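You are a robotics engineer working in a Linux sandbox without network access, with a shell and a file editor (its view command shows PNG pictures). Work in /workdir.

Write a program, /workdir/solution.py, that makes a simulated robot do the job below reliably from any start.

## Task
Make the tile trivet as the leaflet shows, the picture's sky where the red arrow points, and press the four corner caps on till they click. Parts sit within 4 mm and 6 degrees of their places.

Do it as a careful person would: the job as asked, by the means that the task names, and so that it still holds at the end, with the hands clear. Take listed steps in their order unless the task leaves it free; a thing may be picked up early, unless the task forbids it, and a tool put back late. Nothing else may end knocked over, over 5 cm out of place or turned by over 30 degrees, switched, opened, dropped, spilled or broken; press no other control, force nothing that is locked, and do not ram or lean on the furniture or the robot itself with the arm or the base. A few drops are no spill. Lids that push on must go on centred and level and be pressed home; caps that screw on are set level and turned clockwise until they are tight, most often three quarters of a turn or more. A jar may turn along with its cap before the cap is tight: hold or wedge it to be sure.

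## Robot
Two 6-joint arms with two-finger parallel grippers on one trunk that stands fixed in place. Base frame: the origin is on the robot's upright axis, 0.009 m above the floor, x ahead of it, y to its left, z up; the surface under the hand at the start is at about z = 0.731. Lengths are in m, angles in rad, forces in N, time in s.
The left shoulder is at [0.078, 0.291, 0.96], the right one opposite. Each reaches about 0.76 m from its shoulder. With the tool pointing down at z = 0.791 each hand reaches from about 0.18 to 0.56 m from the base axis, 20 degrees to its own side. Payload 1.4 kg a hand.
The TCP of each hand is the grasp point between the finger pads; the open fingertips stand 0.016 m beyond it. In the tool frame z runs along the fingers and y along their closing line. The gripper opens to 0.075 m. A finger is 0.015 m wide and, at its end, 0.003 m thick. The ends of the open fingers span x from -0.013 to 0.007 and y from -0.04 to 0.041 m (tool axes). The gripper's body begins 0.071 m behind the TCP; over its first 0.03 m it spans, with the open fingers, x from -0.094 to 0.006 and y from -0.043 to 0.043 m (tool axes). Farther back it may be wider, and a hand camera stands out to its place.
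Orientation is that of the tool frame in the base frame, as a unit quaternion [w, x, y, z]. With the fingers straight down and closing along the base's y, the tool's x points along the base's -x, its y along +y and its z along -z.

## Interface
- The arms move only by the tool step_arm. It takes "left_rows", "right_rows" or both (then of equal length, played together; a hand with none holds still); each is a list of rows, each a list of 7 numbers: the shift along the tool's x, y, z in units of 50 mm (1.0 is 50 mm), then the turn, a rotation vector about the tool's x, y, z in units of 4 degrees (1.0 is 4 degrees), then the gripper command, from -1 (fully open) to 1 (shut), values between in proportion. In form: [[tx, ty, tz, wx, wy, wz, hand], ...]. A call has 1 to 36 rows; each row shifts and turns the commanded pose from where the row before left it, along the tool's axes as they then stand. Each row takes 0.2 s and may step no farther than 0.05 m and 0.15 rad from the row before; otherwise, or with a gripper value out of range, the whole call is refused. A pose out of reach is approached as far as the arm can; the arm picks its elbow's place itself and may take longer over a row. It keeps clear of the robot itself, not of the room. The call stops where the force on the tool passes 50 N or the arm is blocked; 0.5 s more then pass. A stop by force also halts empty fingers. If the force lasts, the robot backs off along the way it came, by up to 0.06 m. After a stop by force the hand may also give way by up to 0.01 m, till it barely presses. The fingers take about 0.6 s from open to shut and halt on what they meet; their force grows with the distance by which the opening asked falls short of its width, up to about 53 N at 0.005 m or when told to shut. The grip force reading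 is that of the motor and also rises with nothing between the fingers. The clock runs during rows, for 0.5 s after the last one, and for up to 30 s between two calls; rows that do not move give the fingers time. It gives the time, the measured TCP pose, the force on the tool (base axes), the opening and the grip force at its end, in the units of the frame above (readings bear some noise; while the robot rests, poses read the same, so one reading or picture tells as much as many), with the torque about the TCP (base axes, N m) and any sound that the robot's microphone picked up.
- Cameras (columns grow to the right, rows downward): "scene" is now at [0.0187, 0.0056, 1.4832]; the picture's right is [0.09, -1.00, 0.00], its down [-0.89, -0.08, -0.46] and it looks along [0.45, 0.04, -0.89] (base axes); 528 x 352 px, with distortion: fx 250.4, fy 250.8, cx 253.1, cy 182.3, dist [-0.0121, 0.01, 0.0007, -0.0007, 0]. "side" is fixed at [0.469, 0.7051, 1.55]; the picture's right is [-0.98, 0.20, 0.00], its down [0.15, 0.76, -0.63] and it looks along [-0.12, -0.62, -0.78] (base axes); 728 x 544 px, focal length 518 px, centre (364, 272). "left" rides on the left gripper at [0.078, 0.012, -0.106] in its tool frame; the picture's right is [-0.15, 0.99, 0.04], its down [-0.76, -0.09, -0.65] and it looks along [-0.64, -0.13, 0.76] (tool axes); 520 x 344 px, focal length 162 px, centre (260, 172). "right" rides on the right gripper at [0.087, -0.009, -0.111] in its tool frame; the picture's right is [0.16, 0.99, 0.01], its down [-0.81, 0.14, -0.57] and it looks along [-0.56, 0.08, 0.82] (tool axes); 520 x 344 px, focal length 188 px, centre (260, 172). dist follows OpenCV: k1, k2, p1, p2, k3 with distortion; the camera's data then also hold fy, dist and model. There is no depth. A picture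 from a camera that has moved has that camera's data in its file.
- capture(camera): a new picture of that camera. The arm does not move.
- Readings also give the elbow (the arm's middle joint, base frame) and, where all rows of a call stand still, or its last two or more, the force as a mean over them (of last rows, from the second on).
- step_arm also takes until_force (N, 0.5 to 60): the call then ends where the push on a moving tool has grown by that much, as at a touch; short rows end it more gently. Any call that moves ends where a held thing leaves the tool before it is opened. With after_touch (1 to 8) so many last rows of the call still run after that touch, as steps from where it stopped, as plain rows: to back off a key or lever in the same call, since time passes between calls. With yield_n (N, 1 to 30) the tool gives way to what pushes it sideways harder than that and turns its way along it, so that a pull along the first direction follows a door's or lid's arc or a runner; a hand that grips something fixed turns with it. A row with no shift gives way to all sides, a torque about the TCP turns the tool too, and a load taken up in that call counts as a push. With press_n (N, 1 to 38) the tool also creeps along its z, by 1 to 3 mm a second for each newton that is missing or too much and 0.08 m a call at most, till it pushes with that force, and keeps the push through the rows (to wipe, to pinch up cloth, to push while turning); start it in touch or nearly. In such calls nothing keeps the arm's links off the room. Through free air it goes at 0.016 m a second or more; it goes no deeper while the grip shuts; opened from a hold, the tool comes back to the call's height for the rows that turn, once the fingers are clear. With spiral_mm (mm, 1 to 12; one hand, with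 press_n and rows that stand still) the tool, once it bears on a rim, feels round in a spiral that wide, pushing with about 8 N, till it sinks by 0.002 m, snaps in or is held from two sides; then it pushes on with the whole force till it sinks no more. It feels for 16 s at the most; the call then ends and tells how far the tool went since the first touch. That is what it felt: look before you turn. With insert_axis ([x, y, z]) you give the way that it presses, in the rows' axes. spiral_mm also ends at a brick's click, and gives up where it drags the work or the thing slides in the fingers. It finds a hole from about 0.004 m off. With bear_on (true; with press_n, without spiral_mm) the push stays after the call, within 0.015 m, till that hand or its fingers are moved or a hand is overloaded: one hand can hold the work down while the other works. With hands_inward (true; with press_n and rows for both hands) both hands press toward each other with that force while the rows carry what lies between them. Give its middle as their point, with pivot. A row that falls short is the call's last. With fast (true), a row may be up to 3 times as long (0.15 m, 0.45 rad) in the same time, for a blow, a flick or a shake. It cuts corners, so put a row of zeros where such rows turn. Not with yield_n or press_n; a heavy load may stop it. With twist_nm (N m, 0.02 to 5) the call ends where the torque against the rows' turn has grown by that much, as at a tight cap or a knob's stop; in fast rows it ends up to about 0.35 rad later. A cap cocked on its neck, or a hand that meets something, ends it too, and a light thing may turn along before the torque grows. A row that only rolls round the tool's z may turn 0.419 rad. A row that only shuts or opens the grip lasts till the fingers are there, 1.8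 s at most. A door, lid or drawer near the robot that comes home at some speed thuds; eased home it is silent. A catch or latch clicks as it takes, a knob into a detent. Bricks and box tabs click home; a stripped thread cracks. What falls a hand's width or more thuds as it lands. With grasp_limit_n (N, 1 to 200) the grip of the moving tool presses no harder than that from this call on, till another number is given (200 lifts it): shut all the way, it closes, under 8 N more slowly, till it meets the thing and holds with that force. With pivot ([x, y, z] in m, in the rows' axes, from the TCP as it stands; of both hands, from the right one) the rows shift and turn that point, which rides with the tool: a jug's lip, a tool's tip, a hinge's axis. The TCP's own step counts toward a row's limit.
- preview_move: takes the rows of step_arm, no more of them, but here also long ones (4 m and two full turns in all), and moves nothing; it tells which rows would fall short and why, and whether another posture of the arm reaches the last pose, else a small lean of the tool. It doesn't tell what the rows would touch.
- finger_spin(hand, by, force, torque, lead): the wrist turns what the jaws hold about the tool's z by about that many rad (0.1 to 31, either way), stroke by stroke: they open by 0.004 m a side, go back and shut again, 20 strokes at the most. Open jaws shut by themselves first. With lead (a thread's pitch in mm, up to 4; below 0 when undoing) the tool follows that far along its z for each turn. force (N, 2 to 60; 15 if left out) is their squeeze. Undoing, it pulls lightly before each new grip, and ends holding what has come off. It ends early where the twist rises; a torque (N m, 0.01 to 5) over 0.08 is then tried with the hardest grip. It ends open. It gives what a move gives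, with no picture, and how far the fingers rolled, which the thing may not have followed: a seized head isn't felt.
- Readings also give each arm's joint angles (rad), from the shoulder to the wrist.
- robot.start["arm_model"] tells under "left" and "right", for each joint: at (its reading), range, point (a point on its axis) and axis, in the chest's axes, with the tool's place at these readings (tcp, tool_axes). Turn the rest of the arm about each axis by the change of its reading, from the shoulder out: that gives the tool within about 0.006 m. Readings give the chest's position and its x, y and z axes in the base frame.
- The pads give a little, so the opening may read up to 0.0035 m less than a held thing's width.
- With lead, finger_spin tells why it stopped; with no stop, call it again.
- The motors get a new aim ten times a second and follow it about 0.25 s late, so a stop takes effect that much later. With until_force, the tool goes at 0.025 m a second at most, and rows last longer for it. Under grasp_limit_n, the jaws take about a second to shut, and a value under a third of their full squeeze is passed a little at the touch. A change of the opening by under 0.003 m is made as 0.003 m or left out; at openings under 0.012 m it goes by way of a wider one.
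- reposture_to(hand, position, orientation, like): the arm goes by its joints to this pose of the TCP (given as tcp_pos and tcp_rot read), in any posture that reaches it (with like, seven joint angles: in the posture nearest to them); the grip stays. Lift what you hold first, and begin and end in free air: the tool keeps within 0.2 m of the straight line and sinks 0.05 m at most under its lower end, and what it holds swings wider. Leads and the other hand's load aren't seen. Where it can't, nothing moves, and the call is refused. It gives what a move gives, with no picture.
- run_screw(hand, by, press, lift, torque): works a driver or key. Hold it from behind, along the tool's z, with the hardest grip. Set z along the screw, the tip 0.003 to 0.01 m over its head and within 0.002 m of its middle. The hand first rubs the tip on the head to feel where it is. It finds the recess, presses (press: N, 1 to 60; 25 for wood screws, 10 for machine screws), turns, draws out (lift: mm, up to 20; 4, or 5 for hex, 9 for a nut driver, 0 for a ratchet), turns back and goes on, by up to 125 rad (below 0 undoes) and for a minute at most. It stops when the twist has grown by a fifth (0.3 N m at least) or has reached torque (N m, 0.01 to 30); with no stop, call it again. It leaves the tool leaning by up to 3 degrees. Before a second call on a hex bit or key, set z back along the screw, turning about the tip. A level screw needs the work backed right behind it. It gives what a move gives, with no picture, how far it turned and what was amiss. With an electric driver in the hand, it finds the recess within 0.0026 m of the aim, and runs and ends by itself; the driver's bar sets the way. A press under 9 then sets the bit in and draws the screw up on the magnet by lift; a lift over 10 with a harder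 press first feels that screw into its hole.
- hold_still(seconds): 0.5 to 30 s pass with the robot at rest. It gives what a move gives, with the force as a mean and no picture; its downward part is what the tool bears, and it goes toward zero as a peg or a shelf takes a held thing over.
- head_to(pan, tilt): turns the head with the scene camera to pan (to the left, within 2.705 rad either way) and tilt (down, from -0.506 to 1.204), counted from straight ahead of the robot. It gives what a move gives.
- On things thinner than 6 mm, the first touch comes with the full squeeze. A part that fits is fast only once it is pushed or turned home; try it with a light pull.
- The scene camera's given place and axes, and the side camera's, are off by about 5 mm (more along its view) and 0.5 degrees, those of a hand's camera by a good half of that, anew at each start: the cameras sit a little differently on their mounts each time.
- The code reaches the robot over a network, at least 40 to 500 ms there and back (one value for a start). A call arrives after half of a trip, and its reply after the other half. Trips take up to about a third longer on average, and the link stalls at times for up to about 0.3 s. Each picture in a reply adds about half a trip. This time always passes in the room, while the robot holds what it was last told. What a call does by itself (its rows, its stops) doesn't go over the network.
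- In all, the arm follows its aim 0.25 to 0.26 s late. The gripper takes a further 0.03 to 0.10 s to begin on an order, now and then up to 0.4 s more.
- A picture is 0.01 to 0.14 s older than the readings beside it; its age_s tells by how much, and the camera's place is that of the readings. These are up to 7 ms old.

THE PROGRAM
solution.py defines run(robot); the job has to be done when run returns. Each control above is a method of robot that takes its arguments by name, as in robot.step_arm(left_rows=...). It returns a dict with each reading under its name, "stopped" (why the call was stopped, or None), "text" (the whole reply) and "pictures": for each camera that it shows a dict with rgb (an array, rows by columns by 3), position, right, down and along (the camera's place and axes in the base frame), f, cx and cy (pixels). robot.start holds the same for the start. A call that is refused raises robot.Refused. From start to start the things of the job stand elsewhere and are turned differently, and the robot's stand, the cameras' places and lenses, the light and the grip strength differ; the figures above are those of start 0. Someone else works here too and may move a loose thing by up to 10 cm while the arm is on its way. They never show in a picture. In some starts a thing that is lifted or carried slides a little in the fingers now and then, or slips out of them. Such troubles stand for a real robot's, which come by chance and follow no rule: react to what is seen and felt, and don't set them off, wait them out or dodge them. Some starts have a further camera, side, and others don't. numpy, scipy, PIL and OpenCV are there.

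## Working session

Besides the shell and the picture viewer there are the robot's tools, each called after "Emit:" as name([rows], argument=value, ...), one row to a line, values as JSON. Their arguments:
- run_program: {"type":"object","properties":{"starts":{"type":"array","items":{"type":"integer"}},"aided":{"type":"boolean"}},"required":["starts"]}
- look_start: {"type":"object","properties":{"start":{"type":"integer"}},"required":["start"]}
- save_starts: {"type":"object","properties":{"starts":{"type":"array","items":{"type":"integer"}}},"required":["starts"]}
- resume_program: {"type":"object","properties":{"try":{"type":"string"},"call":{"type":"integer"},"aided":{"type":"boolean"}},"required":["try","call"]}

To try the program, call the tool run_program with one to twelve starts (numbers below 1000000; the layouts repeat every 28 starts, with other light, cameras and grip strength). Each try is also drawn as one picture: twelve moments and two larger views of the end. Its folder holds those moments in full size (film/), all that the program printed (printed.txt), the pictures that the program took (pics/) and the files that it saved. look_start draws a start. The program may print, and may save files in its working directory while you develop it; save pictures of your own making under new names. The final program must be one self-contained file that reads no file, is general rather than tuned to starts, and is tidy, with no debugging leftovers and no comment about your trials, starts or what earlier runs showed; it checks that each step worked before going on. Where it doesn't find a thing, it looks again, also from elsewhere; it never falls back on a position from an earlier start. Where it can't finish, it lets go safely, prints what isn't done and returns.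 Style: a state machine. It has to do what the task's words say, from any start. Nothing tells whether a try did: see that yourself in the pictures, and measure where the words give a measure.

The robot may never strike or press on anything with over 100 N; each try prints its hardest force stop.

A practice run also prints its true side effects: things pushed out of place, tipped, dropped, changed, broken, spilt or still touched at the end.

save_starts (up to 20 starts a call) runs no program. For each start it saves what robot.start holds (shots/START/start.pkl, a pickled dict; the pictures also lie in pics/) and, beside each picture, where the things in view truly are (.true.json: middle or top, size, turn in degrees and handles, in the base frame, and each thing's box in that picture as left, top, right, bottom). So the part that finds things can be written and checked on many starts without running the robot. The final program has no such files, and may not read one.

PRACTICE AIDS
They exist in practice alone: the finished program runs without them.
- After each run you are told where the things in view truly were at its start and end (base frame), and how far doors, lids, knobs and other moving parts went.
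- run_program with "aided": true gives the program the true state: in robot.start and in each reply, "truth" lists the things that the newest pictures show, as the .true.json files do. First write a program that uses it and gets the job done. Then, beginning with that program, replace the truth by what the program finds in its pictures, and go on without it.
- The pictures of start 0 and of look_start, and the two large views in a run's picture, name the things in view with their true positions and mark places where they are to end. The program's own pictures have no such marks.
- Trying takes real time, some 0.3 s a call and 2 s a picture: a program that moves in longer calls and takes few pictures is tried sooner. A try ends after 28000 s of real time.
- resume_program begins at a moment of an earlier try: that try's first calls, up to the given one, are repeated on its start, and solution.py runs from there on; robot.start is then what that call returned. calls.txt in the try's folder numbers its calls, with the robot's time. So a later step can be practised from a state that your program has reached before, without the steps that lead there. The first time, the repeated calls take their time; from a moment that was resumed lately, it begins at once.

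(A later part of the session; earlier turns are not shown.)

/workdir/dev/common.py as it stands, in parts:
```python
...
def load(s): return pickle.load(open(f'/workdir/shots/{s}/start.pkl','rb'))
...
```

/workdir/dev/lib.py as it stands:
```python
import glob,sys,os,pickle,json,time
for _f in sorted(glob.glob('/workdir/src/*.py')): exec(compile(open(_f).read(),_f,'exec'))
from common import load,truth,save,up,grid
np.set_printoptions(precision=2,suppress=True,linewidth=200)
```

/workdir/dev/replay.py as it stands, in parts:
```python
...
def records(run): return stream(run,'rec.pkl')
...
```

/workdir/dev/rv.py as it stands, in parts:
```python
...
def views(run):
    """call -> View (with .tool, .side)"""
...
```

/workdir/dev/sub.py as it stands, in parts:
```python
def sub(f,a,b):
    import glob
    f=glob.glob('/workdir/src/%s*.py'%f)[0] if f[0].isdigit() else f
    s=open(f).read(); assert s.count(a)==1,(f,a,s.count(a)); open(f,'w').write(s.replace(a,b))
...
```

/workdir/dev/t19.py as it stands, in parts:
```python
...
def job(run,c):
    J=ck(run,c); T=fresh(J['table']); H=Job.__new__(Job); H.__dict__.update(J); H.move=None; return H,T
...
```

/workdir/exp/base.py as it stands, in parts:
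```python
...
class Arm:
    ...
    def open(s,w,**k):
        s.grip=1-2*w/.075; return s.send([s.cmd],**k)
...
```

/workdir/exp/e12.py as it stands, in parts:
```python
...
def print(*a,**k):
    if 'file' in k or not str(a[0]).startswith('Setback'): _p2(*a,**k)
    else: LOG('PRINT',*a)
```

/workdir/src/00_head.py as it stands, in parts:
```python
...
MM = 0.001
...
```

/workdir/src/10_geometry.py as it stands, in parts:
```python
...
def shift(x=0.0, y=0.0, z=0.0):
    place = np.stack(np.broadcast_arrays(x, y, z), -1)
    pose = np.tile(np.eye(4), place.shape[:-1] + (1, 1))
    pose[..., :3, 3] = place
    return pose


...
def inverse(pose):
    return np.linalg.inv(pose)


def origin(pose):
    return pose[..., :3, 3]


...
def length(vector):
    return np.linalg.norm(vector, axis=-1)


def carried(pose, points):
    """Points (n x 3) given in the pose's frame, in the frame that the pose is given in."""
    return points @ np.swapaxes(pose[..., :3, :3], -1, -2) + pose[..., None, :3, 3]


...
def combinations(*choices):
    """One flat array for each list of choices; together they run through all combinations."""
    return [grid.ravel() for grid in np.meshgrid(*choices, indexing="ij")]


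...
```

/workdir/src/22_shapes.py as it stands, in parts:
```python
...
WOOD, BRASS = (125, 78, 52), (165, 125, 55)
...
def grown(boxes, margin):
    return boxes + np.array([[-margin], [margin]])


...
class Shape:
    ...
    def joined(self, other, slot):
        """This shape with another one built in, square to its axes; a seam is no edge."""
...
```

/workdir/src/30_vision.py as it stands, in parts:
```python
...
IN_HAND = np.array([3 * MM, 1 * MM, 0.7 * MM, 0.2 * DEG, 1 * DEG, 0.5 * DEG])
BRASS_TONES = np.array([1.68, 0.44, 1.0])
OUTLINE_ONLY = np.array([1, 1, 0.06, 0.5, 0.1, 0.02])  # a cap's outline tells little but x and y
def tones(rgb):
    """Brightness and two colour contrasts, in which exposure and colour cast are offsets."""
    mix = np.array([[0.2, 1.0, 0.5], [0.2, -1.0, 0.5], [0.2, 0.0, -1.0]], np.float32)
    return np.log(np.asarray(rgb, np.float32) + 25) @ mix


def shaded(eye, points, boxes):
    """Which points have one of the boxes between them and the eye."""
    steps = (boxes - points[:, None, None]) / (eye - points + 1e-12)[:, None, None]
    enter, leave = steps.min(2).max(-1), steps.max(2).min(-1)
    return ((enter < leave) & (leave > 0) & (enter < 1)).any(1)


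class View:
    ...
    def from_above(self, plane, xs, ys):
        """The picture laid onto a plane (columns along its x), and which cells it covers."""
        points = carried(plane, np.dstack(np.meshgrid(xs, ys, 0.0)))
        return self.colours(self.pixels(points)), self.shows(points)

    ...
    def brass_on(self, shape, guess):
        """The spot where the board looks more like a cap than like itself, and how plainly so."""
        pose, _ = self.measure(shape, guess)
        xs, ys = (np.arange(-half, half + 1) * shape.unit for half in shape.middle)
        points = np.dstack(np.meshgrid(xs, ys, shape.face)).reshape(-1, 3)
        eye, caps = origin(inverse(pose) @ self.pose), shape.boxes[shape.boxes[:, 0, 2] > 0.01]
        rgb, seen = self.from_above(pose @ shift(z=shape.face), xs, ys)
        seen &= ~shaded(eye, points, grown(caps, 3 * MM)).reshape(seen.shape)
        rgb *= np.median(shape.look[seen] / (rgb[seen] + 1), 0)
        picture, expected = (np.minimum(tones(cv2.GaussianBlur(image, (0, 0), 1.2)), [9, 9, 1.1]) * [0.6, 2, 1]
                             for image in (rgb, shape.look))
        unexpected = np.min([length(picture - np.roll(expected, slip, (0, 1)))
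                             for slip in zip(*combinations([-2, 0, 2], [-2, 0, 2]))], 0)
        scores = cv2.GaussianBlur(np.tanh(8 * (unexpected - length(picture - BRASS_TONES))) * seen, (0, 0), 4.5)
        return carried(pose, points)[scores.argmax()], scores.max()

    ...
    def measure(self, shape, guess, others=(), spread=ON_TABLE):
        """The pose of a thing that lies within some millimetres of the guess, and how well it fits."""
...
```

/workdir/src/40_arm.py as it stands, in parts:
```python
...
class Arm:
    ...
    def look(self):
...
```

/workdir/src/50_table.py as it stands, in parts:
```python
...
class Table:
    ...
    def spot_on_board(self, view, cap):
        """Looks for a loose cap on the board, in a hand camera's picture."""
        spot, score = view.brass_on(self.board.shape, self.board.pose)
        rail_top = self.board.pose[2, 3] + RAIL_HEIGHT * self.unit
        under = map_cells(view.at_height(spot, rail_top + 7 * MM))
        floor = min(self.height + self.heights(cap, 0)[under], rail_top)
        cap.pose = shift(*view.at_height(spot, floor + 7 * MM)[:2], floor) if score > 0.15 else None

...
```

```bash
cd /workdir && cat build.py; ls dev exp runs | head -150; cat sb lg sm cs; cat dev/rv.py dev/show.py dev/t19.py dev/sub.py; cat exp/rec.py 2>/dev/null
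```

```text
import glob,sys
parts=[open(f).read().strip('\n') for f in sorted(glob.glob('/workdir/src/*.py'))]
for n in sys.argv[1:]:
    parts.append("RESUME=('%s',%s)"%tuple(n.split(':')) if ':' in n else open(f'/workdir/exp/{n}.py').read())
open('/workdir/solution.py','w').write('\n\n\n'.join(parts)+'\n')
compile(open('/workdir/solution.py').read(),'solution.py','exec')
dev:
b1.py
b2.py
b3.py
b4.py
c1.py
cal.py
cal0.pkl
cal10.pkl
cal10.py
cal2.py
cal21.pkl
cal3.py
cal4.py
cal5.py
cal6.py
cal7.pkl
cal7.py
cal8.py
cal9.py
caps.py
common.py
d7.pkl
end.py
fine.py
fine2.py
gapstat.py
j1.py
j2.py
j3.py
j4.py
j5.py
j6.py
k1.pkl
k1.py
k2.py
k3.py
lib.py
m1.py
m2.py
m3.py
m4.py
m5.py
m6.py
p1.py
p2.py
p3.py
p4.py
pic.npy
picture2.txt
replay.py
rv.py
s0.pkl
s10.pkl
s15.pkl
s21.pkl
show.py
sub.py
t1.py
t10.py
t11.py
t12.py
t13.py
t14.py
t15.py
t16.py
t17.py
t18.py
t19.py
t2.py
t3.py
t4.py
t5.py
t6.py
t7.py
t8.py
t9.py
tex.py
tex2.py
tr.py
w.py

exp:
base.py
e1.py
e10.py
e11.py
e12.py
e2.py
e3.py
e4.py
e5.py
e6.py
e7.py
e8.py
e9.py
over.py
rec.py

runs:
003_start0
004_start0
004_start10
004_start21
005_start10
005_start21
006_start21
007_start21
008_start21
009_start21
010_start21
011_start15
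012_start15
013_start15
014_start15
014_start21
015_start15
016_start15
017_start0
017_start18
018_start13
018_start18
018_start3
018_start5
019_start1
019_start11
019_start12
019_start14
019_start2
019_start4
019_start6
019_start7
019_start8
019_start9
020_start16
020_start17
020_start19
020_start20
020_start22
020_start23
020_start24
020_start25
020_start26
020_start27
021_start25
021_start7
022_start13
022_start14
022_start22
022_start3
#!/bin/bash
# sb RUNPREFIX : setbacks per try
for d in runs/$1*; do r=$(basename $d); echo -n "== $r snaps $(grep -c 'heard: snap' $d/log.txt): "; ./lg $r 0 99999 PRINT | sed -E 's/PRINT (Setback: )?//; s/tile ([1-4]) of row ([1-3])/t\1r\2/g; s/the //g; s/ is not where it was seen/ notthere/; s/stopped in row.*held thing left.*/SLIP/; s/something is in hand.s way/blocked/; s/hand does not get over/notover/' | cut -c1-60 | tr '\n' ';'; echo; done
#!/bin/bash
# lg RUN from to [grep]
awk -v a=${2:-0} -v b=${3:-99999} '$1>=a && $1<=b' /workdir/runs/$1/log.txt | sed 's/  */ /g; s/\[ /[/g; s/ \]/]/g; s/-0\.\([] ]\)/0\1/g; s/\.\([] ]\)/\1/g' | grep -E "${4:-.}" | cut -c1-200
#!/bin/bash
# sm RUN from to : very compact story
./lg $1 ${2:-0} ${3:-99999} 'STATE (move_o|draw|look|insp|build|give)|DROP|PRINT|FOUND|TOP|heard: snap' | sed -E 's/ t=.*//; s/STATE //; s/PRINT Setback: /! /; s/tile ([1-4]) of row ([1-3])/t\1r\2/g; s/the //g; s/ is not where it was seen/ notthere/; s/(move_over|draw_in|look_around|inspect) .*/\1/' | grep -v '! drop' | cut -c1-75 | tr '\n' ';'; echo
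#!/bin/bash
./lg $1 $2 $3 'STATE (move [0-9]|look|draw)|DROP|PRINT|FOUND.*[0-9]$|TOP|snap' | sed -E 's/STATE //; s/ t=.*//; s/PRINT Setback: /! /; s/(TOP \[[^]]*\]).*/\1/; s/([0-9][0-9])\.[0-9]/\1/g; s/ cap / /; s/the //g; s/look_around.*/look/; s/!! None.*/SNAP/' | cut -c1-90 | tr '\n' ';'; echo
from lib import *
from replay import records,pic,stream,dots
class _L(pickle.Unpickler):
    def persistent_load(s,i): return None if i=='robot' else globals()[i]
def ck(run,n=None):
    fs=sorted(glob.glob(f'/workdir/runs/{run}/ck/*.pkl'),key=lambda f:int(os.path.basename(f)[:-4]))
    if n: fs=[f for f in fs if int(os.path.basename(f)[:-4])<=n][-1:] or fs
    return _L(open(fs[0],'rb')).load()
class Cam:
    def capture(s,camera): return {'pictures':{camera:s.p}}
def views(run):
    """call -> View (with .tool, .side)"""
    J=ck(run); arms={a.side:a for a in J['arms']}; out={}; cam=Cam()
    for n,name,k,r in records(run):
        if name=='step_arm':
            for s,a in arms.items():
                if s+'_rows' in k: a.note(r)
        if name=='capture':
            c,cam.p=pic(r)
            if c in arms: a=arms[c]; a.robot=cam; v=a.look(); v.tool=a.pose; v.width=a.width
            else: v=View(cam.p,camera_pose(cam.p)@J['scene_error'])
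            v.side=c; v.truth=r.get('truth'); out[n]=v
    return out
def rect(v,plane,x0,x1,y0,y1,unit,k=8,tick=5):
    im=v.from_above(plane,np.arange(x0,x1,1/k)*unit,-np.arange(-y1,-y0,1/k)*unit)[0].clip(0,255).astype(np.uint8)
    for x in range(-(-x0//tick)*tick,x1,tick):
        for y in range(-(-y0//tick)*tick,y1,tick): cv2.circle(im,((x-x0)*k,(y1-y)*k),2 if x%10==0 and y%10==0 else 1,(0,255,0),-1)
        if x%10==0: cv2.putText(im,str(x),((x-x0)*k-12,12),0,.4,(255,255,0))
    return im
def over(v,items,crop=(0,0,520,344),z=2):
    im=up(v.rgb.astype(np.uint8)[crop[1]:crop[3],crop[0]:crop[2]],z)
    for i,(sh,p) in enumerate(items):
        P=carried(p,sh.edges_from(origin(inverse(p)@v.pose))[:,:3]); dots(im,v.pixels(P)[v.shows(P)],np.array(crop),z,[(0,255,0),(0,200,255),(255,0,255)][i%3])
    return im
"""show.py RUN:call[:x0,y0,x1,y1] ... -> v/a.png (3 columns of 520x344)"""
from rv import *
ims=[];C={}
for a in sys.argv[1:]:
    a=a.split(':'); run=a[0] or run
    if run not in C: C[run]={n:pic(r)[1]['rgb'] for n,name,k,r in records(run) if name=='capture' and any(':%d'%n in b for b in sys.argv)}
    im=np.asarray(C[run][int(a[1])])
    if len(a)>2: x0,y0,x1,y1=map(int,a[2].split(',')); im=im[y0:y1,x0:x1]
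    im=cv2.resize(im,(520,344),interpolation=cv2.INTER_CUBIC); cv2.putText(im,a[1],(4,16),0,.55,(255,255,0),2); ims.append(im)
n=min(3,len(ims)); ims+=[0*ims[0]]*(-len(ims)%n)
cv2.imwrite('/workdir/v/a.png',np.vstack([np.hstack(ims[i:i+n]) for i in range(0,len(ims),n)])[...,::-1])
from t7 import *
def job(run,c):
    J=ck(run,c); T=fresh(J['table']); H=Job.__new__(Job); H.__dict__.update(J); H.move=None; return H,T
def tell(H):
    s=H.plan(); m=H.move; print('  plan',s.__name__,m.part.name,round(m.cost,1),m.arm.side,np.round(origin(m.part.pose)/MM),np.round(origin(m.goal)/MM),'tilt',round(np.arcsin(m.grasp[2,0])/DEG))
def where(p,T): return p.name,None if p.pose is None else (np.round((origin(p.pose)-UP*T.height)/MM),np.round(p.pose[2,:2]/DEG),round(float(p.score),2))
if __name__=='__main__':
  for c,v,sh,b in pickle.load(open('s15.pkl','rb')):
    if v.side!='scene': p,s=v.brass_on(sh,b); print(c,np.round(carried(inverse(b),p[None])/MM),round(s,2))
  V=views('028_start6'); H,T=job('028_start6',1402)
  for c in 1380,1391,1402,1405,1421,2148: p,s=V[c].brass_on(T.board.shape,T.board.pose); print(c,np.round(carried(inverse(T.board.pose),p[None])/MM),round(s,2))
  V=views('028_start4'); H,T=job('028_start4',820); T.review(V[840],False); T.discover([V[840]],GOOD_LIKENESS)
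  print([where(p,T) for p in T.parts[5:7]]); tell(H)
  for c in 876,878,892: H.locate(V[c],T.parts[5],.025,1.1); print(where(T.parts[5],T))
  tell(H)
  V=views('028_start7'); H,T=job('028_start7',1313); tell(H); cap=T.loose()[0]
  T.review(V[1329],False); T.discover([V[1329]],GOOD_LIKENESS); print(where(cap,T))
  T.discover([V[c] for c in (1335,1333,1331,1340,1345,1348,1351,1356,1359,1362)],FAIR_LIKENESS); print(where(cap,T)); tell(H)
  H.locate(V[1376],cap,.025,1.1); print(where(cap,T)); tell(H)
def sub(f,a,b):
    import glob
    f=glob.glob('/workdir/src/%s*.py'%f)[0] if f[0].isdigit() else f
    s=open(f).read(); assert s.count(a)==1,(f,a,s.count(a)); open(f,'w').write(s.replace(a,b))
def span(f,a,b,new):
    import glob
    f=glob.glob('/workdir/src/%s*.py'%f)[0] if f[0].isdigit() else f
    s=open(f).read(); assert s.count(a)==1,(f,a,s.count(a)); i=s.index(a); j=s.index(b,i+1) if b else len(s); open(f,'w').write(s[:i]+new+s[j:])
# ---- development wrapper: trace, record, checkpoints
import pickle as _pk, os as _os, time as _tm, sys as _sys
np.set_printoptions(precision=1,suppress=True,linewidth=250)
_U=np.repeat([MM,DEG],3)
class _Rec:
    def __init__(s,robot,n=0):
        s.r=robot; s.start=robot.start; s.Refused=robot.Refused; s.n=n; s.t=0; s.last={}
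        s.f=open('rec.pkl','wb'); s.keep('start',{},robot.start)
    def keep(s,name,k,r):
        q={a:b for a,b in r.items() if a not in('pictures',)}
        q['pictures']={c:{a:b for a,b in p.items() if a!='rgb'} for c,p in (r.get('pictures') or {}).items()}
        if name=='capture':
            for c,p in r['pictures'].items(): q['pictures'][c]['png']=cv2.imencode('.png',np.asarray(p['rgb']))[1]
        _pk.dump((s.n,name,k,q),s.f); s.f.flush()
    def __getattr__(s,name):
        def f(**k):
            s.n+=1; r=getattr(s.r,name)(**k); s.t=r.get('time_s',s.t); s.keep(name,k,r)
            if name!='capture': s.last=r
            ex=[l for l in r.get('text','').split('\n') if any(w in l for w in('sound','click','thud','heard'))]
            if r.get('stopped') or ex: LOG('  !!',r.get('stopped'),ex)
            return r
        return f
_G={'log':None,'rob':None,'depth':0,'draw':None}
def LOG(*a):
    print(_G['rob'].n,' '*_G['depth'],*[round(float(x),2) if isinstance(x,(float,np.floating)) else x for x in a],file=_G['log'],flush=True)
def _wrap(cls,name,pre=None,post=None):
    if not hasattr(cls,name): return
    f=getattr(cls,name)
    def g(s,*a,**k):
        if pre: pre(s,*a,**k)
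        _G['depth']+=1
        try: r=f(s,*a,**k)
        finally: _G['depth']-=1
        if post: post(r,s,*a,**k)
        return r
    g.__name__=name; setattr(cls,name,g)
def _fitlog(r,v,sh,g,*a,**k):
    LOG('fit',sh.kind,between(g,r[0])/_U,r[1])
    e=sh.edges_from(origin(inverse(r[0])@v.pose)); P=carried(r[0],e[:,:3])
    with open('fits.pkl','ab') as f: _pk.dump((_G['rob'].n,sh.kind,v.pixels(P).astype(np.float32),v.shows(P),v.pose,g,r[0],sh.unit,sh.size),f)
_wrap(View,'fit',post=_fitlog)
_wrap(View,'search',post=lambda r,v,sh,g,*a:v.pose[2,3]<1.3 and a[-1]!=3*MM and LOG('search',sh.kind,(between(g,r[0])/_U)[[0,1,5]],r[1]))
def _looklog(v,a):
    with open('looks.pkl','ab') as f: _pk.dump((_G['rob'].n,a.side,v.pose,a.pose,a.width),f)
_wrap(Arm,'look',post=_looklog)
def _n0(s,*a,**k): s._p=s.pose
_wrap(Arm,'nudge',_n0,lambda r,s,v,*a,**k:LOG('nudge',v/MM,k or '','->',(origin(s.pose)-origin(s._p))/MM,between(s._p,s.pose)[3:]/DEG,np.array(r[s.side+'_contact_force'])))
_wrap(Arm,'go',_n0,lambda r,s,g,*a,**k:LOG('go',(origin(g)-origin(s._p))/MM,'left',(origin(g)-origin(s.pose))/MM,between(s.pose,g)[3:]/DEG))
_wrap(Arm,'grip',_n0,lambda r,s,o,**k:LOG('grip',o/MM,s.width/MM,(origin(s.pose)-origin(s._p))/MM))
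_wrap(Handler,'travel',lambda s,a,g,*r,**k:LOG('travel',a.side,origin(g)/MM,a.joints_for(g)))
for _n in 'pick put_down let_go touch_down align fit_rail lay_tile push_tile press_cap fingers_to tow drag thread peck true_up view_board'.split():
    _wrap(Job,_n,lambda s,*a,_n=_n,**k:LOG(_n))
_wrap(Job,'offset',post=lambda r,*a:LOG('offset',r.ravel()/MM))
_wrap(Job,'misplacement',post=lambda r,s,v,b,p,sl:LOG('MISPL',p.name,r[0]/[MM,MM,DEG],r[1]))
_wrap(Arm,'press',_n0,lambda r,s,f:LOG('press',f,(origin(s.pose)-origin(s._p))/MM,between(s._p,s.pose)[3:]/DEG,np.array(_G['rob'].last[s.side+'_contact_force']),s.width/MM,s.clicked))
_wrap(Job,'probe',post=lambda r,s,a:LOG('GAP',s.arm.side,r/MM))
_wrap(Job,'cap_top',post=lambda r,s,p:LOG('TOP',r,origin(p.pose)/MM))
def _cov(r,v,b):
    f=r.reshape(4,-1).max(0); LOG('COVER up %.2f inv %.2f side %.2f %d'%(f[0],f[1],f[2:].max(),15*f[2:].argmax()))
    with open('cover.pkl','ab') as fl: _pk.dump((_G['rob'].n,v.pose,b.mean((0,1))),fl)
_wrap(View,'coverage',post=_cov)
_wrap(Arm,'stir',_n0,lambda r,s,f:LOG('stir',f/MM,(origin(s.pose)-origin(s._p))/MM))
def _d0(T,*a): T._m=T.missing()
def _d1(r,T,v,least):
    m=T._m; del T._m
    if m: LOG('FOUND',len(v),least,'; '.join(p.name.replace('tile ','t').replace(' of row ','r')+(' none' if p.pose is None else ' %d,%d,%d %d %.2f'%(*(origin(p.pose)-UP*T.height)/MM,heading(p.pose)/DEG,p.score)) for p in m))
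_wrap(Table,'discover',_d0,_d1)
_cal=calibrate
def calibrate(si,b):
    r=_cal(si,b); LOG('CAL',origin(r[0])/MM,r[1],[len(v) for v in si.values()])
    for a in si: LOG('CAL',a.side,a.errors/ERROR_SPREAD)
    return r
def _state(name):
    def pre(s):
        LOG('STATE',name,s.steps[0][0] if s.steps else '','t=%d real=%d'%(_G['rob'].t,_tm.time()-_G['t0']))
        if name in('build','move_over','draw_in','move_board'): c=s.move; LOG('STATE  move',c.cost,c.arm.side,c.part.name,origin(c.part.pose)[:2]/MM,round(heading(c.part.pose)/DEG),'->',origin(c.goal)[:2]/MM,round(heading(c.goal)/DEG),'tilt',np.arcsin(c.grasp[2,0])/DEG)
        if name=='plan':
            _os.makedirs('ck',exist_ok=True)
            with open('ck/%d.pkl'%_G['rob'].n,'wb') as f: _P(f).dump({k:v for k,v in s.__dict__.items() if k not in('move',)})
    return pre
class _P(_pk.Pickler):
    def persistent_id(s,o):
        if o is _G['rob']: return 'robot'
        if isinstance(o,type) and globals().get(o.__name__) is o: return o.__name__
class _L(_pk.Unpickler):
    def persistent_load(s,i): return _G['rob'] if i=='robot' else globals()[i]
for _n in 'measure_up survey plan move_over build recover inspect move_board draw_in right_cap feel_board look_around finish give_up'.split(): _wrap(Job,_n,_state(_n))
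_print=print
def print(*a,**k):
    if 'file' not in k and _G['log']: LOG('PRINT',*a)
    _print(*a,**k)
RESUME=None
def run(robot):
    _G['log']=open('log.txt','w'); _G['t0']=_tm.time(); _G['rob']=rob=_Rec(robot,RESUME[1] if RESUME else 0)
    job=Job(rob); _G['job']=job
    if RESUME:
        job.__dict__.update(_L(open('/workdir/runs/%s/ck/%d.pkl'%RESUME,'rb')).load())
        T=job.table; N=Table(T.arms,T.unit/MM,T.board.pose); T.board.shape=N.board.shape
        for p,q in zip(T.parts,N.parts):
            p.shape=q.shape
            for k,v in q.__dict__.items(): p.__dict__.setdefault(k,v)
            if p.slot is not None: T.board.shape=T.board.shape.joined(p.shape,p.slot)
        for k,v in N.__dict__.items(): T.__dict__.setdefault(k,v)
        if 'after_resume' in globals(): return after_resume(job)
    job.run(job.plan if RESUME else job.measure_up)
```

```bash
cd /workdir && ./cs 029_start11 1100 1800; echo; ./lg 029_start11 1440 1620 'STATE|DROP|PRINT|FOUND|TOP|snap' | head -60; cat exp/e12.py
```

```text
1103 DROP [-109 84 50];1103 ! drop;1116 look;1159 TOP [0 0 1];1159 move 0.0 left [567 258] 0 -> [501 125] -81 tilt -0.0;1201 SNAP;1217 TOP [0 0 1];1232 DROP [111 84 54];1232 ! drop;1254 TOP [0 0 1];1254 move 0.69 right [550 -291] 0 -> [535 -91] 159 tilt 10;1321 SNAP;1337 TOP [0.3 1 0];1379 TOP [-1 0 0];1379 move 0.01 right [500 -260] 90 -> [501 -253] -9 tilt -45;1415 TOP [-0.7 0.7 0];1415 move 0.89 right [502 -254] -9 -> [484 -334] -46 tilt -45;1448 TOP [0 0 1];1465 DROP [105 -84 50];1465 ! drop;1487 TOP [-0.5 0.9 0];1487 move 0.19 right [366 -162] 0 -> [356 -174] 27 tilt -45;1520 TOP [0 0 1];1520 move 0.0 right [356 -174] 27 -> [368 -117] -81 tilt -0.0;1562 SNAP;1568 look;1599 ! no in sight;1602 look;1633 ! no in sight;1636 look;1667 FOUND 10 0.5 464,125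,28 0 0.50;1667 move 4.12 left [464 125] 0 -> [460 180] -90 tilt -0.0;1672 ! is not where it was seen;1677 look;1708 ! no in sight;1711 look;1742 ! no in sight;1745 look;1776 ! no in sight;1779 look;

1448 TOP [0 0 1] [484.3 -335.9 729.8]
1465 DROP [105.6 -84.4 50.4]
1465 PRINT Setback: drop
1465 STATE recover cap t=1949 real=2507
1474 STATE survey cap t=1965 real=2520
1477 FOUND 1 0.68 cap 366,-162,0 0 0.87; cap none
1477 STATE plan cap t=1971 real=2527
1477 STATE right_cap cap t=1971 real=2527
1487 TOP [-0.5 0.9 0] [366 -162 729.8]
1487 STATE move_over cap t=1988 real=2540
1487 STATE move 0.19 right cap [366 -162] 0 -> [356.5 -174] 27 tilt -45.0
1507 STATE survey cap t=2009 real=2566
1510 FOUND 1 0.68 cap none
1510 STATE plan cap t=2013 real=2570
1510 STATE right_cap cap t=2013 real=2570
1520 TOP [0 0 1] [356.3 -174 729.8]
1520 STATE build cap t=2031 real=2584
1520 STATE move 0.0 right cap [356.3 -174] 27 -> [368 -117.3] -81 tilt -0.0
1562 !! None ['heard: snap']
1565 STATE survey cap t=2086 real=2682
1568 FOUND 1 0.68 cap none
1568 STATE look_around cap t=2090 real=2687
1574 FOUND 3 0.68 cap none
1599 FOUND 10 0.5 cap none
1599 STATE plan cap t=2127 real=2722
1599 PRINT Setback: no cap in sight
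1599 STATE recover cap t=2127 real=2722
1599 STATE survey cap t=2127 real=2722
1602 FOUND 1 0.68 cap none
1602 STATE look_around cap t=2132 real=2727
1608 FOUND 3 0.68 cap none
# ---- practice only: let caps fall, to test the recovery
_rng=np.random.default_rng(); _dropped=[]
_build=Job.build
def build(s):
    _,arm,part,_,goal=s.move
    if part.shape.kind!='cap' or len(s.steps) in _dropped: return _build(s)
    _dropped.append(len(s.steps)); s.pick(s.move)
    for _ in range(100):
        to=origin(s.table.board.pose@shift(_rng.uniform(-.13,.13),_rng.uniform(-.1,.1))) if _rng.random()<.7 else origin(goal)+_rng.normal(0,.003,3)
        g=shift(*(to-origin(goal))[:2],0.036)@goal@inverse(arm.hold)
        if arm.reaches(g): break
    s.travel(arm,g); arm.grip(arm.width+0.01)
    LOG('DROP',origin(inverse(s.table.board.pose)@arm.pose@arm.hold)/MM)
    raise Setback('drop')
Job.build=build
_p2=print
def print(*a,**k):
    if 'file' in k or not str(a[0]).startswith('Setback'): _p2(*a,**k)
    else: LOG('PRINT',*a)
```

```bash
cd /workdir && grep -n capture runs/029_start11/calls.txt | grep scene | awk -F'[: ]+' '$2>1100 && $2<1700' | cut -c1-60 | tr '\n' ';'; ./lg 029_start11 0 200 'FOUND' | cut -c1-200; grep FOUND runs/029_start11/log.txt | head -2 | tail -c 700
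```

```text
89 FOUND 1 0.68 t1r1 697,302,0 -78 0.75; t2r1 383,239,0 -111 0.93; t3r1 507,248,0 -144 0.88; t4r1 636,217,0 158 0.86; t1r2 628,-262,0 -101 0.88; t2r2 264,-363,0 -120 0.87; t3r2 649,74,0 -87 0.83; t4r2
89   FOUND 1 0.68 t1r1 697,302,0 -78 0.75; t2r1 383,239,0 -111 0.93; t3r1 507,248,0 -144 0.88; t4r1 636,217,0 158 0.86; t1r2 628,-262,0 -101 0.88; t2r2 264,-363,0 -120 0.87; t3r2 649,74,0 -87 0.83; t4r2 510,-409,0 -20 0.87; t1r3 753,226,0 -96 0.73; t2r3 294,-492,0 -171 0.85; t3r3 522,-554,0 -177 0.88; t4r3 440,-441,0 9 0.83; short rail 495,150,0 -16 0.90; short rail 366,-26,0 73 0.89; long rail 294,-70,0 85 0.90; long rail 357,-320,0 88 0.88; cap 469,330,0 0 0.86; cap 434,-262,0 0 0.86; cap 549,-291,0 0 0.82; cap 566,258,0 0 0.82
1116   FOUND 1 0.68 cap none
```

```bash
cd /workdir && ./lg 029_start11 1080 1260 'STATE (move|surv)|DROP|FOUND|TOP|snap' | head -40; cd dev; python - <<'E'
from rv import *
print([(n,k['camera']) for n,name,k,r in records('029_start11') if name=='capture' and (1080<n<1160 or 1560<n<1600)])
E
```

```text
1085 STATE survey cap t=1442 real=1874
1103 DROP [-109.6 84 50.4]
1113 STATE survey cap t=1478 real=1916
1116 FOUND 1 0.68 cap none
1122 FOUND 3 0.68 cap none
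1147 FOUND 10 0.5 cap none
1159 TOP [0 0 1] [567 258 729.8]
1159 STATE move 0.0 left cap [567 258] 0 -> [501.2 125.1] -81 tilt -0.0
1201 !! None ['heard: snap']
1204 STATE survey cap t=1598 real=2069
1207 FOUND 1 0.68 cap none
1217 TOP [0 0 1] [435 -262 729.8]
1232 DROP [111.1 84.8 54.3]
1241 STATE survey cap t=1649 real=2120
1244 FOUND 1 0.68 cap 614,-254,0 0 0.69; cap none
1254 TOP [0 0 1] [550 -291 729.8]
1254 STATE move 0.69 right cap [550 -291] 0 -> [535.4 -91] 159 tilt 10.0
[(1088, 'scene'), (1091, 'left'), (1093, 'left'), (1100, 'left'), (1116, 'scene'), (1118, 'scene'), (1120, 'scene'), (1122, 'scene'), (1124, 'left'), (1127, 'left'), (1130, 'left'), (1133, 'left'), (1136, 'left'), (1141, 'right'), (1144, 'right'), (1147, 'right'), (1153, 'left'), (1158, 'left'), (1568, 'scene'), (1570, 'scene'), (1572, 'scene'), (1574, 'scene'), (1576, 'left'), (1579, 'left'), (1582, 'left'), (1585, 'left'), (1588, 'left'), (1593, 'right'), (1596, 'right'), (1599, 'right')]
```

```bash
cd /workdir/dev && python show.py 029_start11:1088:100,60,400,260 :1116:100,60,400,260 :1116 :1124 :1100 :1130
```

```text
(no output)
```

View /workdir/v/a.png

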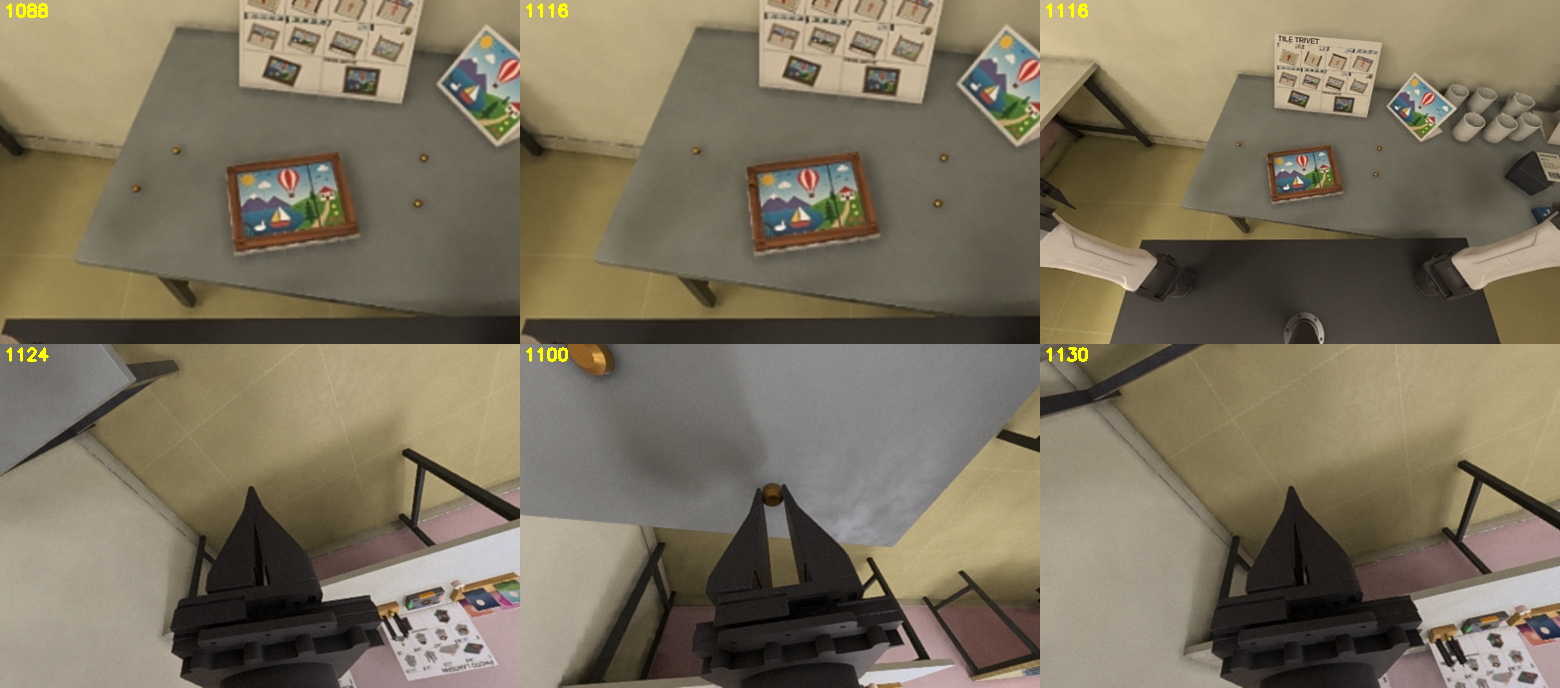

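```bash
cd /workdir/dev && python show.py 029_start11:1127 :1579 :1568:200,120,340,220; python - <<'E'
from t19 import *
V=views('029_start11')
for c,k in (1127,1147),(1579,1599),(1613,1633),(1647,1667),(1688,1708):
    H,T=job('029_start11',k)
    if c in V:
        p,s=V[c].brass_on(T.board.shape,T.board.pose); print(c,np.round(carried(inverse(T.board.pose),p[None])/MM),round(s,2))
print([c for c in V if 1600<c<1690])
E
```

```text
1127 [[  98. -111.   12.]] 0.0
1579 [[  96. -111.    9.]] 0.0
1613 [[  93. -112.    9.]] 0.0
1647 [[  93. -111.    9.]] 0.0
1688 [[  92. -112.    9.]] 0.0
[1602, 1604, 1606, 1608, 1610, 1613, 1616, 1619, 1622, 1627, 1630, 1633, 1636, 1638, 1640, 1642, 1644, 1647, 1650, 1653, 1656, 1661, 1664, 1667, 1672, 1677, 1679, 1681, 1683, 1685, 1688]
```

View /workdir/v/a.png

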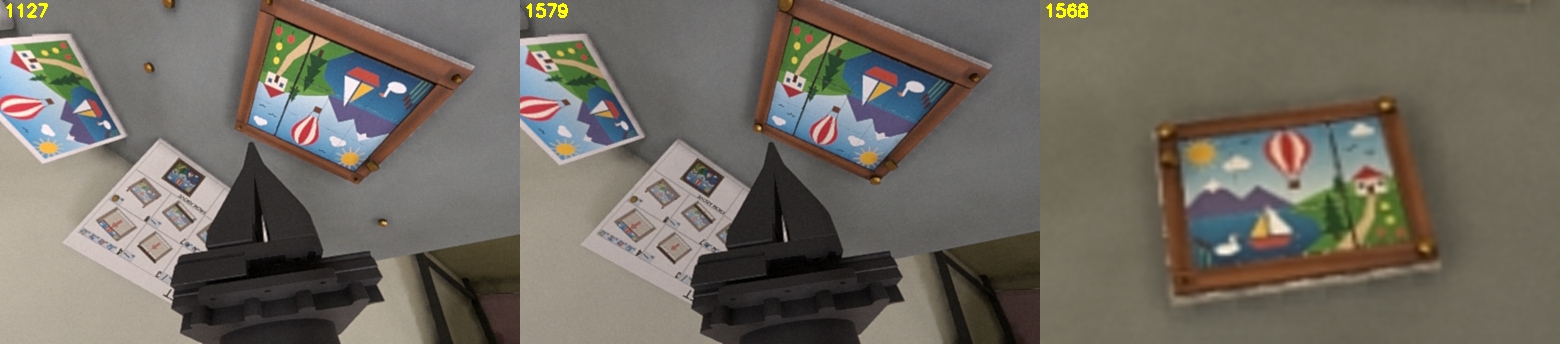

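```bash
cd /workdir/dev && cat > t20.py <<'E'
from t19 import *
V=views('029_start11')
H,T=job('029_start11',1599)
shape=T.board.shape
ims=[]
for c in 1579,1588,1599,1568:
    v=V[c]; pose,sh=v.measure(shape,T.board.pose)
    xs, ys = (np.arange(-half, half + 1) * shape.unit for half in shape.middle)
    rgb, seen = v.from_above(pose @ shift(z=shape.face), xs, ys)
    rgb *= np.median(shape.look[seen] / (rgb[seen] + 1), 0)
    t=tones(cv2.GaussianBlur(rgb,(0,0),1.2))
    hue=((t[...,2]-1.3*t[...,1])*250+128)
    ims.append(np.vstack([rgb[::-1],np.dstack([hue[::-1]]*3)]).clip(0,255).astype(np.uint8))
    print(c,sh)
cv2.imwrite('/workdir/v/a.png',cv2.resize(np.hstack(ims),None,fx=1.4,fy=1.4)[...,::-1])
print(tones(np.array([WOOD,BRASS])))
E
python t20.py
```

```text
1579 0.8107769423558897
1588 0.7897196261682243
1599 0.6811352253756261
1568 0.7091273821464393
[[2.8  0.38 0.48]
 [2.93 0.24 0.75]]
```

View /workdir/v/a.png

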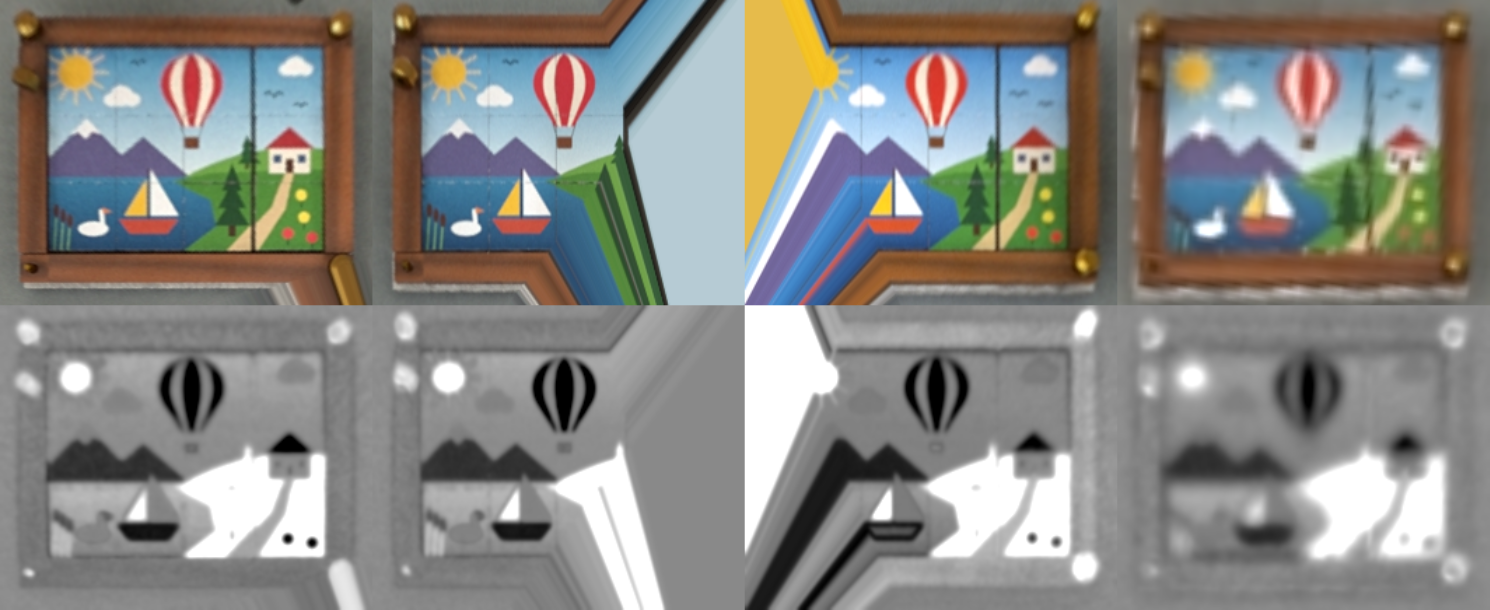

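```bash
cd /workdir/dev && cat > t21.py <<'E'
from t19 import *
if not os.path.exists('s21b.pkl'):
    D=[('15_%d'%c,v,sh,b) for c,v,sh,b in pickle.load(open('s15.pkl','rb')) if v.side!='scene']
    V=views('028_start6'); H,T=job('028_start6',1402)
    D+=[('6_%d'%c,V[c],T.board.shape,T.board.pose) for c in (1380,1391,1402,1421)]
    V=views('029_start11')
    for k,cs in (1147,(1127,1136)),(1599,(1579,1588,1599,1672)):
        H,T=job('029_start11',k); D+=[('11_%d'%c,V[c],T.board.shape,T.board.pose) for c in cs]
    # finished trivets: no loose cap
    for run in sorted(glob.glob('/workdir/runs/02[4-9]*')):
        run=os.path.basename(run); log=open(f'/workdir/runs/{run}/log.txt').read()
        if 'STATE finish' not in log: continue
        try:
            V=views(run); H,T=job(run,99999)
        except Exception as e: print(run,e); continue
        c=max(c for c in V if V[c].side!='scene')
        sh=T.board.shape.joined(T.parts[-1].shape,H.steps[0][1][0])
        D.append(('N'+run,V[c],sh,T.board.pose))
    pickle.dump(D,open('s21b.pkl','wb'))
D=pickle.load(open('s21b.pkl','rb'))
def brass(self,shape,guess,protos):
        pose, _ = self.measure(shape, guess)
        xs, ys = (np.arange(-half, half + 1) * shape.unit for half in shape.middle)
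        points = np.dstack(np.meshgrid(xs, ys, shape.face)).reshape(-1, 3)
        eye, caps = origin(inverse(pose) @ self.pose), shape.boxes[shape.boxes[:, 0, 2] > 0.01]
        rgb, seen = self.from_above(pose @ shift(z=shape.face), xs, ys)
        seen &= ~shaded(eye, points, grown(caps, 3 * MM)).reshape(seen.shape)
        rgb *= np.median(shape.look[seen] / (rgb[seen] + 1), 0)
        picture, expected = (np.minimum(tones(cv2.GaussianBlur(image, (0, 0), 1.2)), [9, 9, 1.1]) * [0.6, 2, 1]
                             for image in (rgb, shape.look))
        unexpected = np.min([length(picture - np.roll(expected, slip, (0, 1)))
                             for slip in zip(*combinations([-2, 0, 2], [-2, 0, 2]))], 0)
        out=[]
        for P in protos:
            d=length(picture[:,:,None]-np.array(P)).min(2)
            scores = cv2.GaussianBlur(np.tanh(8 * (unexpected - d)) * seen, (0, 0), 4.5)
            p=points[scores.argmax()]/MM; out.append('%4d,%4d %5.2f'%(p[0],p[1],scores.max()))
        return out
B=list(BRASS_TONES)
for n,v,sh,b in D: print(n.ljust(13),' | '.join(brass(v,sh,b,[[B],[B,[1.56,.52,.75]],[B,[1.56,.46,.72]],[B,[1.55,.5,.68]]])))
E
python t21.py
```

```text
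15_1606        -94,  51  0.42 |  -97,  53  0.48 |  -97,  53  0.48 | -116,  93  0.52
15_1647        -94,  51  0.41 |  -96,  52  0.47 |  -96,  52  0.47 |  -98,  53  0.50
15_1210         85, -20  0.75 |   85, -20  0.76 |   85, -20  0.77 |   85, -20  0.77
15_1246         84, -20  0.74 |   84, -19  0.76 |   84, -19  0.77 |   84, -19  0.77
15_1329         85, -26  0.76 |   85, -26  0.78 |   85, -26  0.79 |   85, -26  0.78
15_1331         85, -25  0.74 |   85, -25  0.77 |   85, -25  0.78 |   85, -25  0.77
15_1352       -130,-106  0.00 | -121, -11  0.14 | -120, -10  0.17 | -120, -10  0.22
6_1380         117, -94  0.65 |  116, -93  0.78 |  116, -93  0.78 |  116, -93  0.80
6_1391          23,-112  0.00 |   44,  91  0.00 |   44,  91  0.00 | -114, -82  0.12
6_1402         112, -84  0.65 |  112, -83  0.78 |  112, -83  0.81 |  112, -83  0.82
6_1421         113, -88  0.53 |  112, -88  0.69 |  112, -88  0.72 |  112, -88  0.74
11_1127         97,-110  0.00 | -113,  52  0.49 | -113,  51  0.51 | -113,  51  0.59
11_1136         -6,-110  0.00 | -111,  55  0.52 | -111,  55  0.53 | -111,  55  0.59
11_1579         95,-110  0.00 | -115,  53  0.54 | -115,  53  0.54 | -115,  53  0.62
11_1588         -5,-110  0.00 | -111,  57  0.57 | -111,  58  0.54 | -111,  58  0.61
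11_1599        -81, 110  0.00 |   26,  96  0.08 |  -80, 106  0.00 |   25,  97  0.09
11_1672        135,  -6  0.00 | -107,  52  0.50 | -107,  53  0.49 | -108,  53  0.56
N024_start14  -125,  85  0.00 | -125,  85  0.00 | -125,  85  0.00 | -125,  85  0.00
N024_start3   -126,-103  0.00 | -126,-103  0.00 | -126,-103  0.00 | -126,-103  0.00
N026_start43  -139,-114  0.00 | -139,-114  0.00 | -139,  25  0.00 | -134,  27  0.00
N026_start51   131,  55  0.00 |  131,  55  0.00 |  131,  55  0.00 |  131,  55  0.00
N026_start55    96,-109  0.00 |   96,-109  0.00 |   96,-109  0.00 |   96,-109  0.00
N026_start57  -135,  98  0.00 | -135,  98  0.00 | -135,  98  0.00 | -135,  98  0.00
N028_start2    106,-111  0.00 | -107, 110  0.00 | -107, 110  0.00 | -106, 109  0.00
N029_start10   109,-106  0.00 |  109,-106  0.00 |  109,-106  0.00 |  109,-106  0.00
N029_start16  -128,-105  0.00 | -128,-105  0.00 | -128,-105  0.00 | -128,-105  0.00
N029_start4   -137,  95  0.00 | -137,  95  0.00 | -137,  95  0.00 | -137,  95  0.00
N029_start9   -133,-109  0.00 | -133,-109  0.00 | -133,-109  0.00 | -133,-109  0.00
```

```bash
cd /workdir/dev && python - <<'E'
from sub import *
sub('30','BRASS_TONES = np.array([1.68, 0.44, 1.0])','BRASS_TONES = np.array([[1.68, 0.44, 1.0], [1.56, 0.52, 0.75]])  # shining and dull')
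sub('30','''        scores = cv2.GaussianBlur(np.tanh(8 * (unexpected - length(picture - BRASS_TONES))) * seen, (0, 0), 4.5)
''','''        unlike_brass = length(picture[:, :, None] - BRASS_TONES).min(2)
        scores = cv2.GaussianBlur(np.tanh(8 * (unexpected - unlike_brass)) * seen, (0, 0), 4.5)
''')
sub('50','if score > 0.15 else None','if score > 0.22 else None')
E
cd ..; ./cs 029_start8 1100 1900; ./lg 029_start8 1690 1800 'travel|!!|go|COVER' | head -24; ls runs/029_start8/film | head -20; cd dev;  python - <<'E'
from rv import *
print([(n,k['camera']) for n,name,k,r in records('029_start8') if name=='capture' and (1690<n<1800)])
E
```

```text
1129 TOP [-1 0.3 0];1129 move 0.01 left [520 261] 90 -> [521 266] -9 tilt -45;1161 TOP [-0.5 0.9 0];1161 move 0.26 left [522 267] -9 -> [503 274] -153 tilt -45;1195 TOP [0 0 1];1195 move 1.34 left [501 274] -152 -> [515 25] -24 tilt 10;1227 SNAP;1243 TOP [0 0 1];1263 DROP [119 22 48];1263 ! drop;1267 ! something lies under cap;1290 TOP [0.3 1 0];1295 ! hand does not get over cap;1310 TOP [0.5 0.9 0];1340 TOP [-1 0.3 0];1340 move 0.19 right [481 -380] 180 -> [502 -373] 147 tilt -45;1377 TOP [0 -1 0];1410 TOP [-0.7 -0.7 0];1410 move 0.02 right [401 -322] 90 -> [404 -315] -46 tilt -45;1444 TOP [1 0 0];1474 TOP [-0.5 0.9 0];1474 move 0.54 right [320 -401] 90 -> [317 -393] 33 tilt -45;1482 ! fingers missed cap;1487 FOUND 1 0.68 329,-370,0 0 0.84;1497 TOP [0 -1 0];1506 ! is not where it was seen;1511 FOUND 1 0.68 329,-370,0 0 0.85;1521 TOP [0 -1 0];1550 TOP [-1 0 0];1550 move 0.0 right [459 -359] -90 -> [461 -353] 171 tilt -45;1582 TOP [0.3 -1 0];1611 TOP [-0.9 -0.5 0];1611 move 0.48 right [339 -379] 90 -> [336 -374] 27 tilt -45;1642 TOP [0.3 -1 0];1672 TOP [-1 0 0];1672 move 0.01 right [400 -480] -90 -> [401 -473] 171 tilt -45;1702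 TOP [0 0 1];1702 move 0.0 right [400 -474] 171 -> [535 -178] -4 tilt -0.0;1737 SNAP;1743 TOP [0 0 0];1743 move 5.44 right [617 -137] 0 -> [560 -300] 90 tilt -30;1774 ! stopped in row 2 (right hand): arm was blocked (forearm on something outside); comm;1789 ! stopped in row 2 (right hand): arm was blocked (forearm on something outside); comm;1803 ! something is in hand's way;1819 ! stopped in row 5 (right hand): arm was blocked; commanded pose is now measured one;1833 ! stopped in row 5 (right hand): arm was blocked (forearm on something outside); comm;1847 ! something is in hand's way;1864 ! something is in hand's way;1879 ! stopped in row 4 (right hand): arm was blocked; commanded pose is now measured one;1894 ! stopped in row 4 (right hand): arm was blocked; commanded pose is now measured one;
1691 go [-1.3 2.2 -2.1] left [0.3 0.4 -0.5] [-0.2 -0.2 -0.2]
1692 travel right [369.5 -528.5 814.5] [-0.4 0.7 1.7 0.8 -0.9 -1.8]
1694 go [-1 -2.7 0.5] left [0.6 0 1.5] [0.1 -0.2 0.3]
1695 go [0.6 0 -43.5] left [0.2 0.8 -1.1] [-0.1 0.2 0]
1696 COVER up 0.97 inv 0.92 side 0.95 135
1697 go [0 0 45] left [0.5 0.1 1.9] [-0.1 -0.1 0]
1697 travel right [455.2 -505.5 814.5] [-0.5 0.4 2.3 -0.5 0 -0.1]
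1699 go [-0.6 1.1 -1.4] left [0.1 0.4 -0.6] [-0.1 0.2 -0.3]
1700 go [0.1 0.4 -45.6] left [0.7 -0.2 0.4] [-0.1 -0.3 0]
1701 COVER up 0.91 inv 0.86 side 0.91 225
1702 go [0 0 45] left [0.7 -0.3 0.7] [0 0.1 -0.2]
1702 travel right [400.9 -474.1 807.2] [-0.4 0.5 1.9 0.7 0 1.9]
1704 go [-0.4 0.1 0.4] left [0.4 -0.1 -0.2] [0.2 0.1 0]
1706 go [-2.4 -7.1 -29.2] left [-1.9 -0.8 -0.8] [-0.1 -0.2 0.3]
1708 go [-1 -0.3 -16.8] left [1.7 -0.1 -0.2] [0.3 0.1 0.2]
1709 go [1.7 -0.1 -0.2] left [-0.7 0.8 0] [-0.4 -0.1 -0.2]
1711 go [0 0 20] left [1.4 -0.8 1.9] [0.5 0.2 0.1]
1712 travel right [535.3 -176.7 825] [0.2 0.9 1.1 1.1 0 -1.7]
1714 go [0.9 -2 0.7] left [0 -1.5 -0.9] [0 0.1 0.2]
1716 go [1.3 -1.7 -24.3] left [-0.3 1.7 -2] [0.2 0.2 -0.2]
1717 go [-0.3 1.7 -2] left [0.5 1.1 1.7] [-0.4 0 -0.2]
1719 go [1 -0.3 1.4] left [0 -0.8 1.2] [0.1 -0.1 0.1]
1720 go [0 -0.8 1.2] left [0.5 0.4 0.3] [-0.1 0 0.2]
1721 go [0.5 0.4 -9.7] left [-0.9 -0.3 -5.4] [0.3 -0.2 0.1]
00_0s.png
01_262s.png
02_763s.png
03_1298s.png
04_1479s.png
05_1961s.png
06_2402s.png
07_2611s.png
08_2815s.png
09_2939s.png
10_3067s.png
11_3169s.png
[(1692, 'scene'), (1696, 'right'), (1701, 'right'), (1705, 'right'), (1707, 'right'), (1712, 'right'), (1715, 'right'), (1718, 'right'), (1743, 'scene'), (1746, 'right'), (1748, 'right'), (1753, 'right'), (1765, 'scene'), (1769, 'right'), (1780, 'scene'), (1784, 'right'), (1794, 'scene'), (1798, 'right')]
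```

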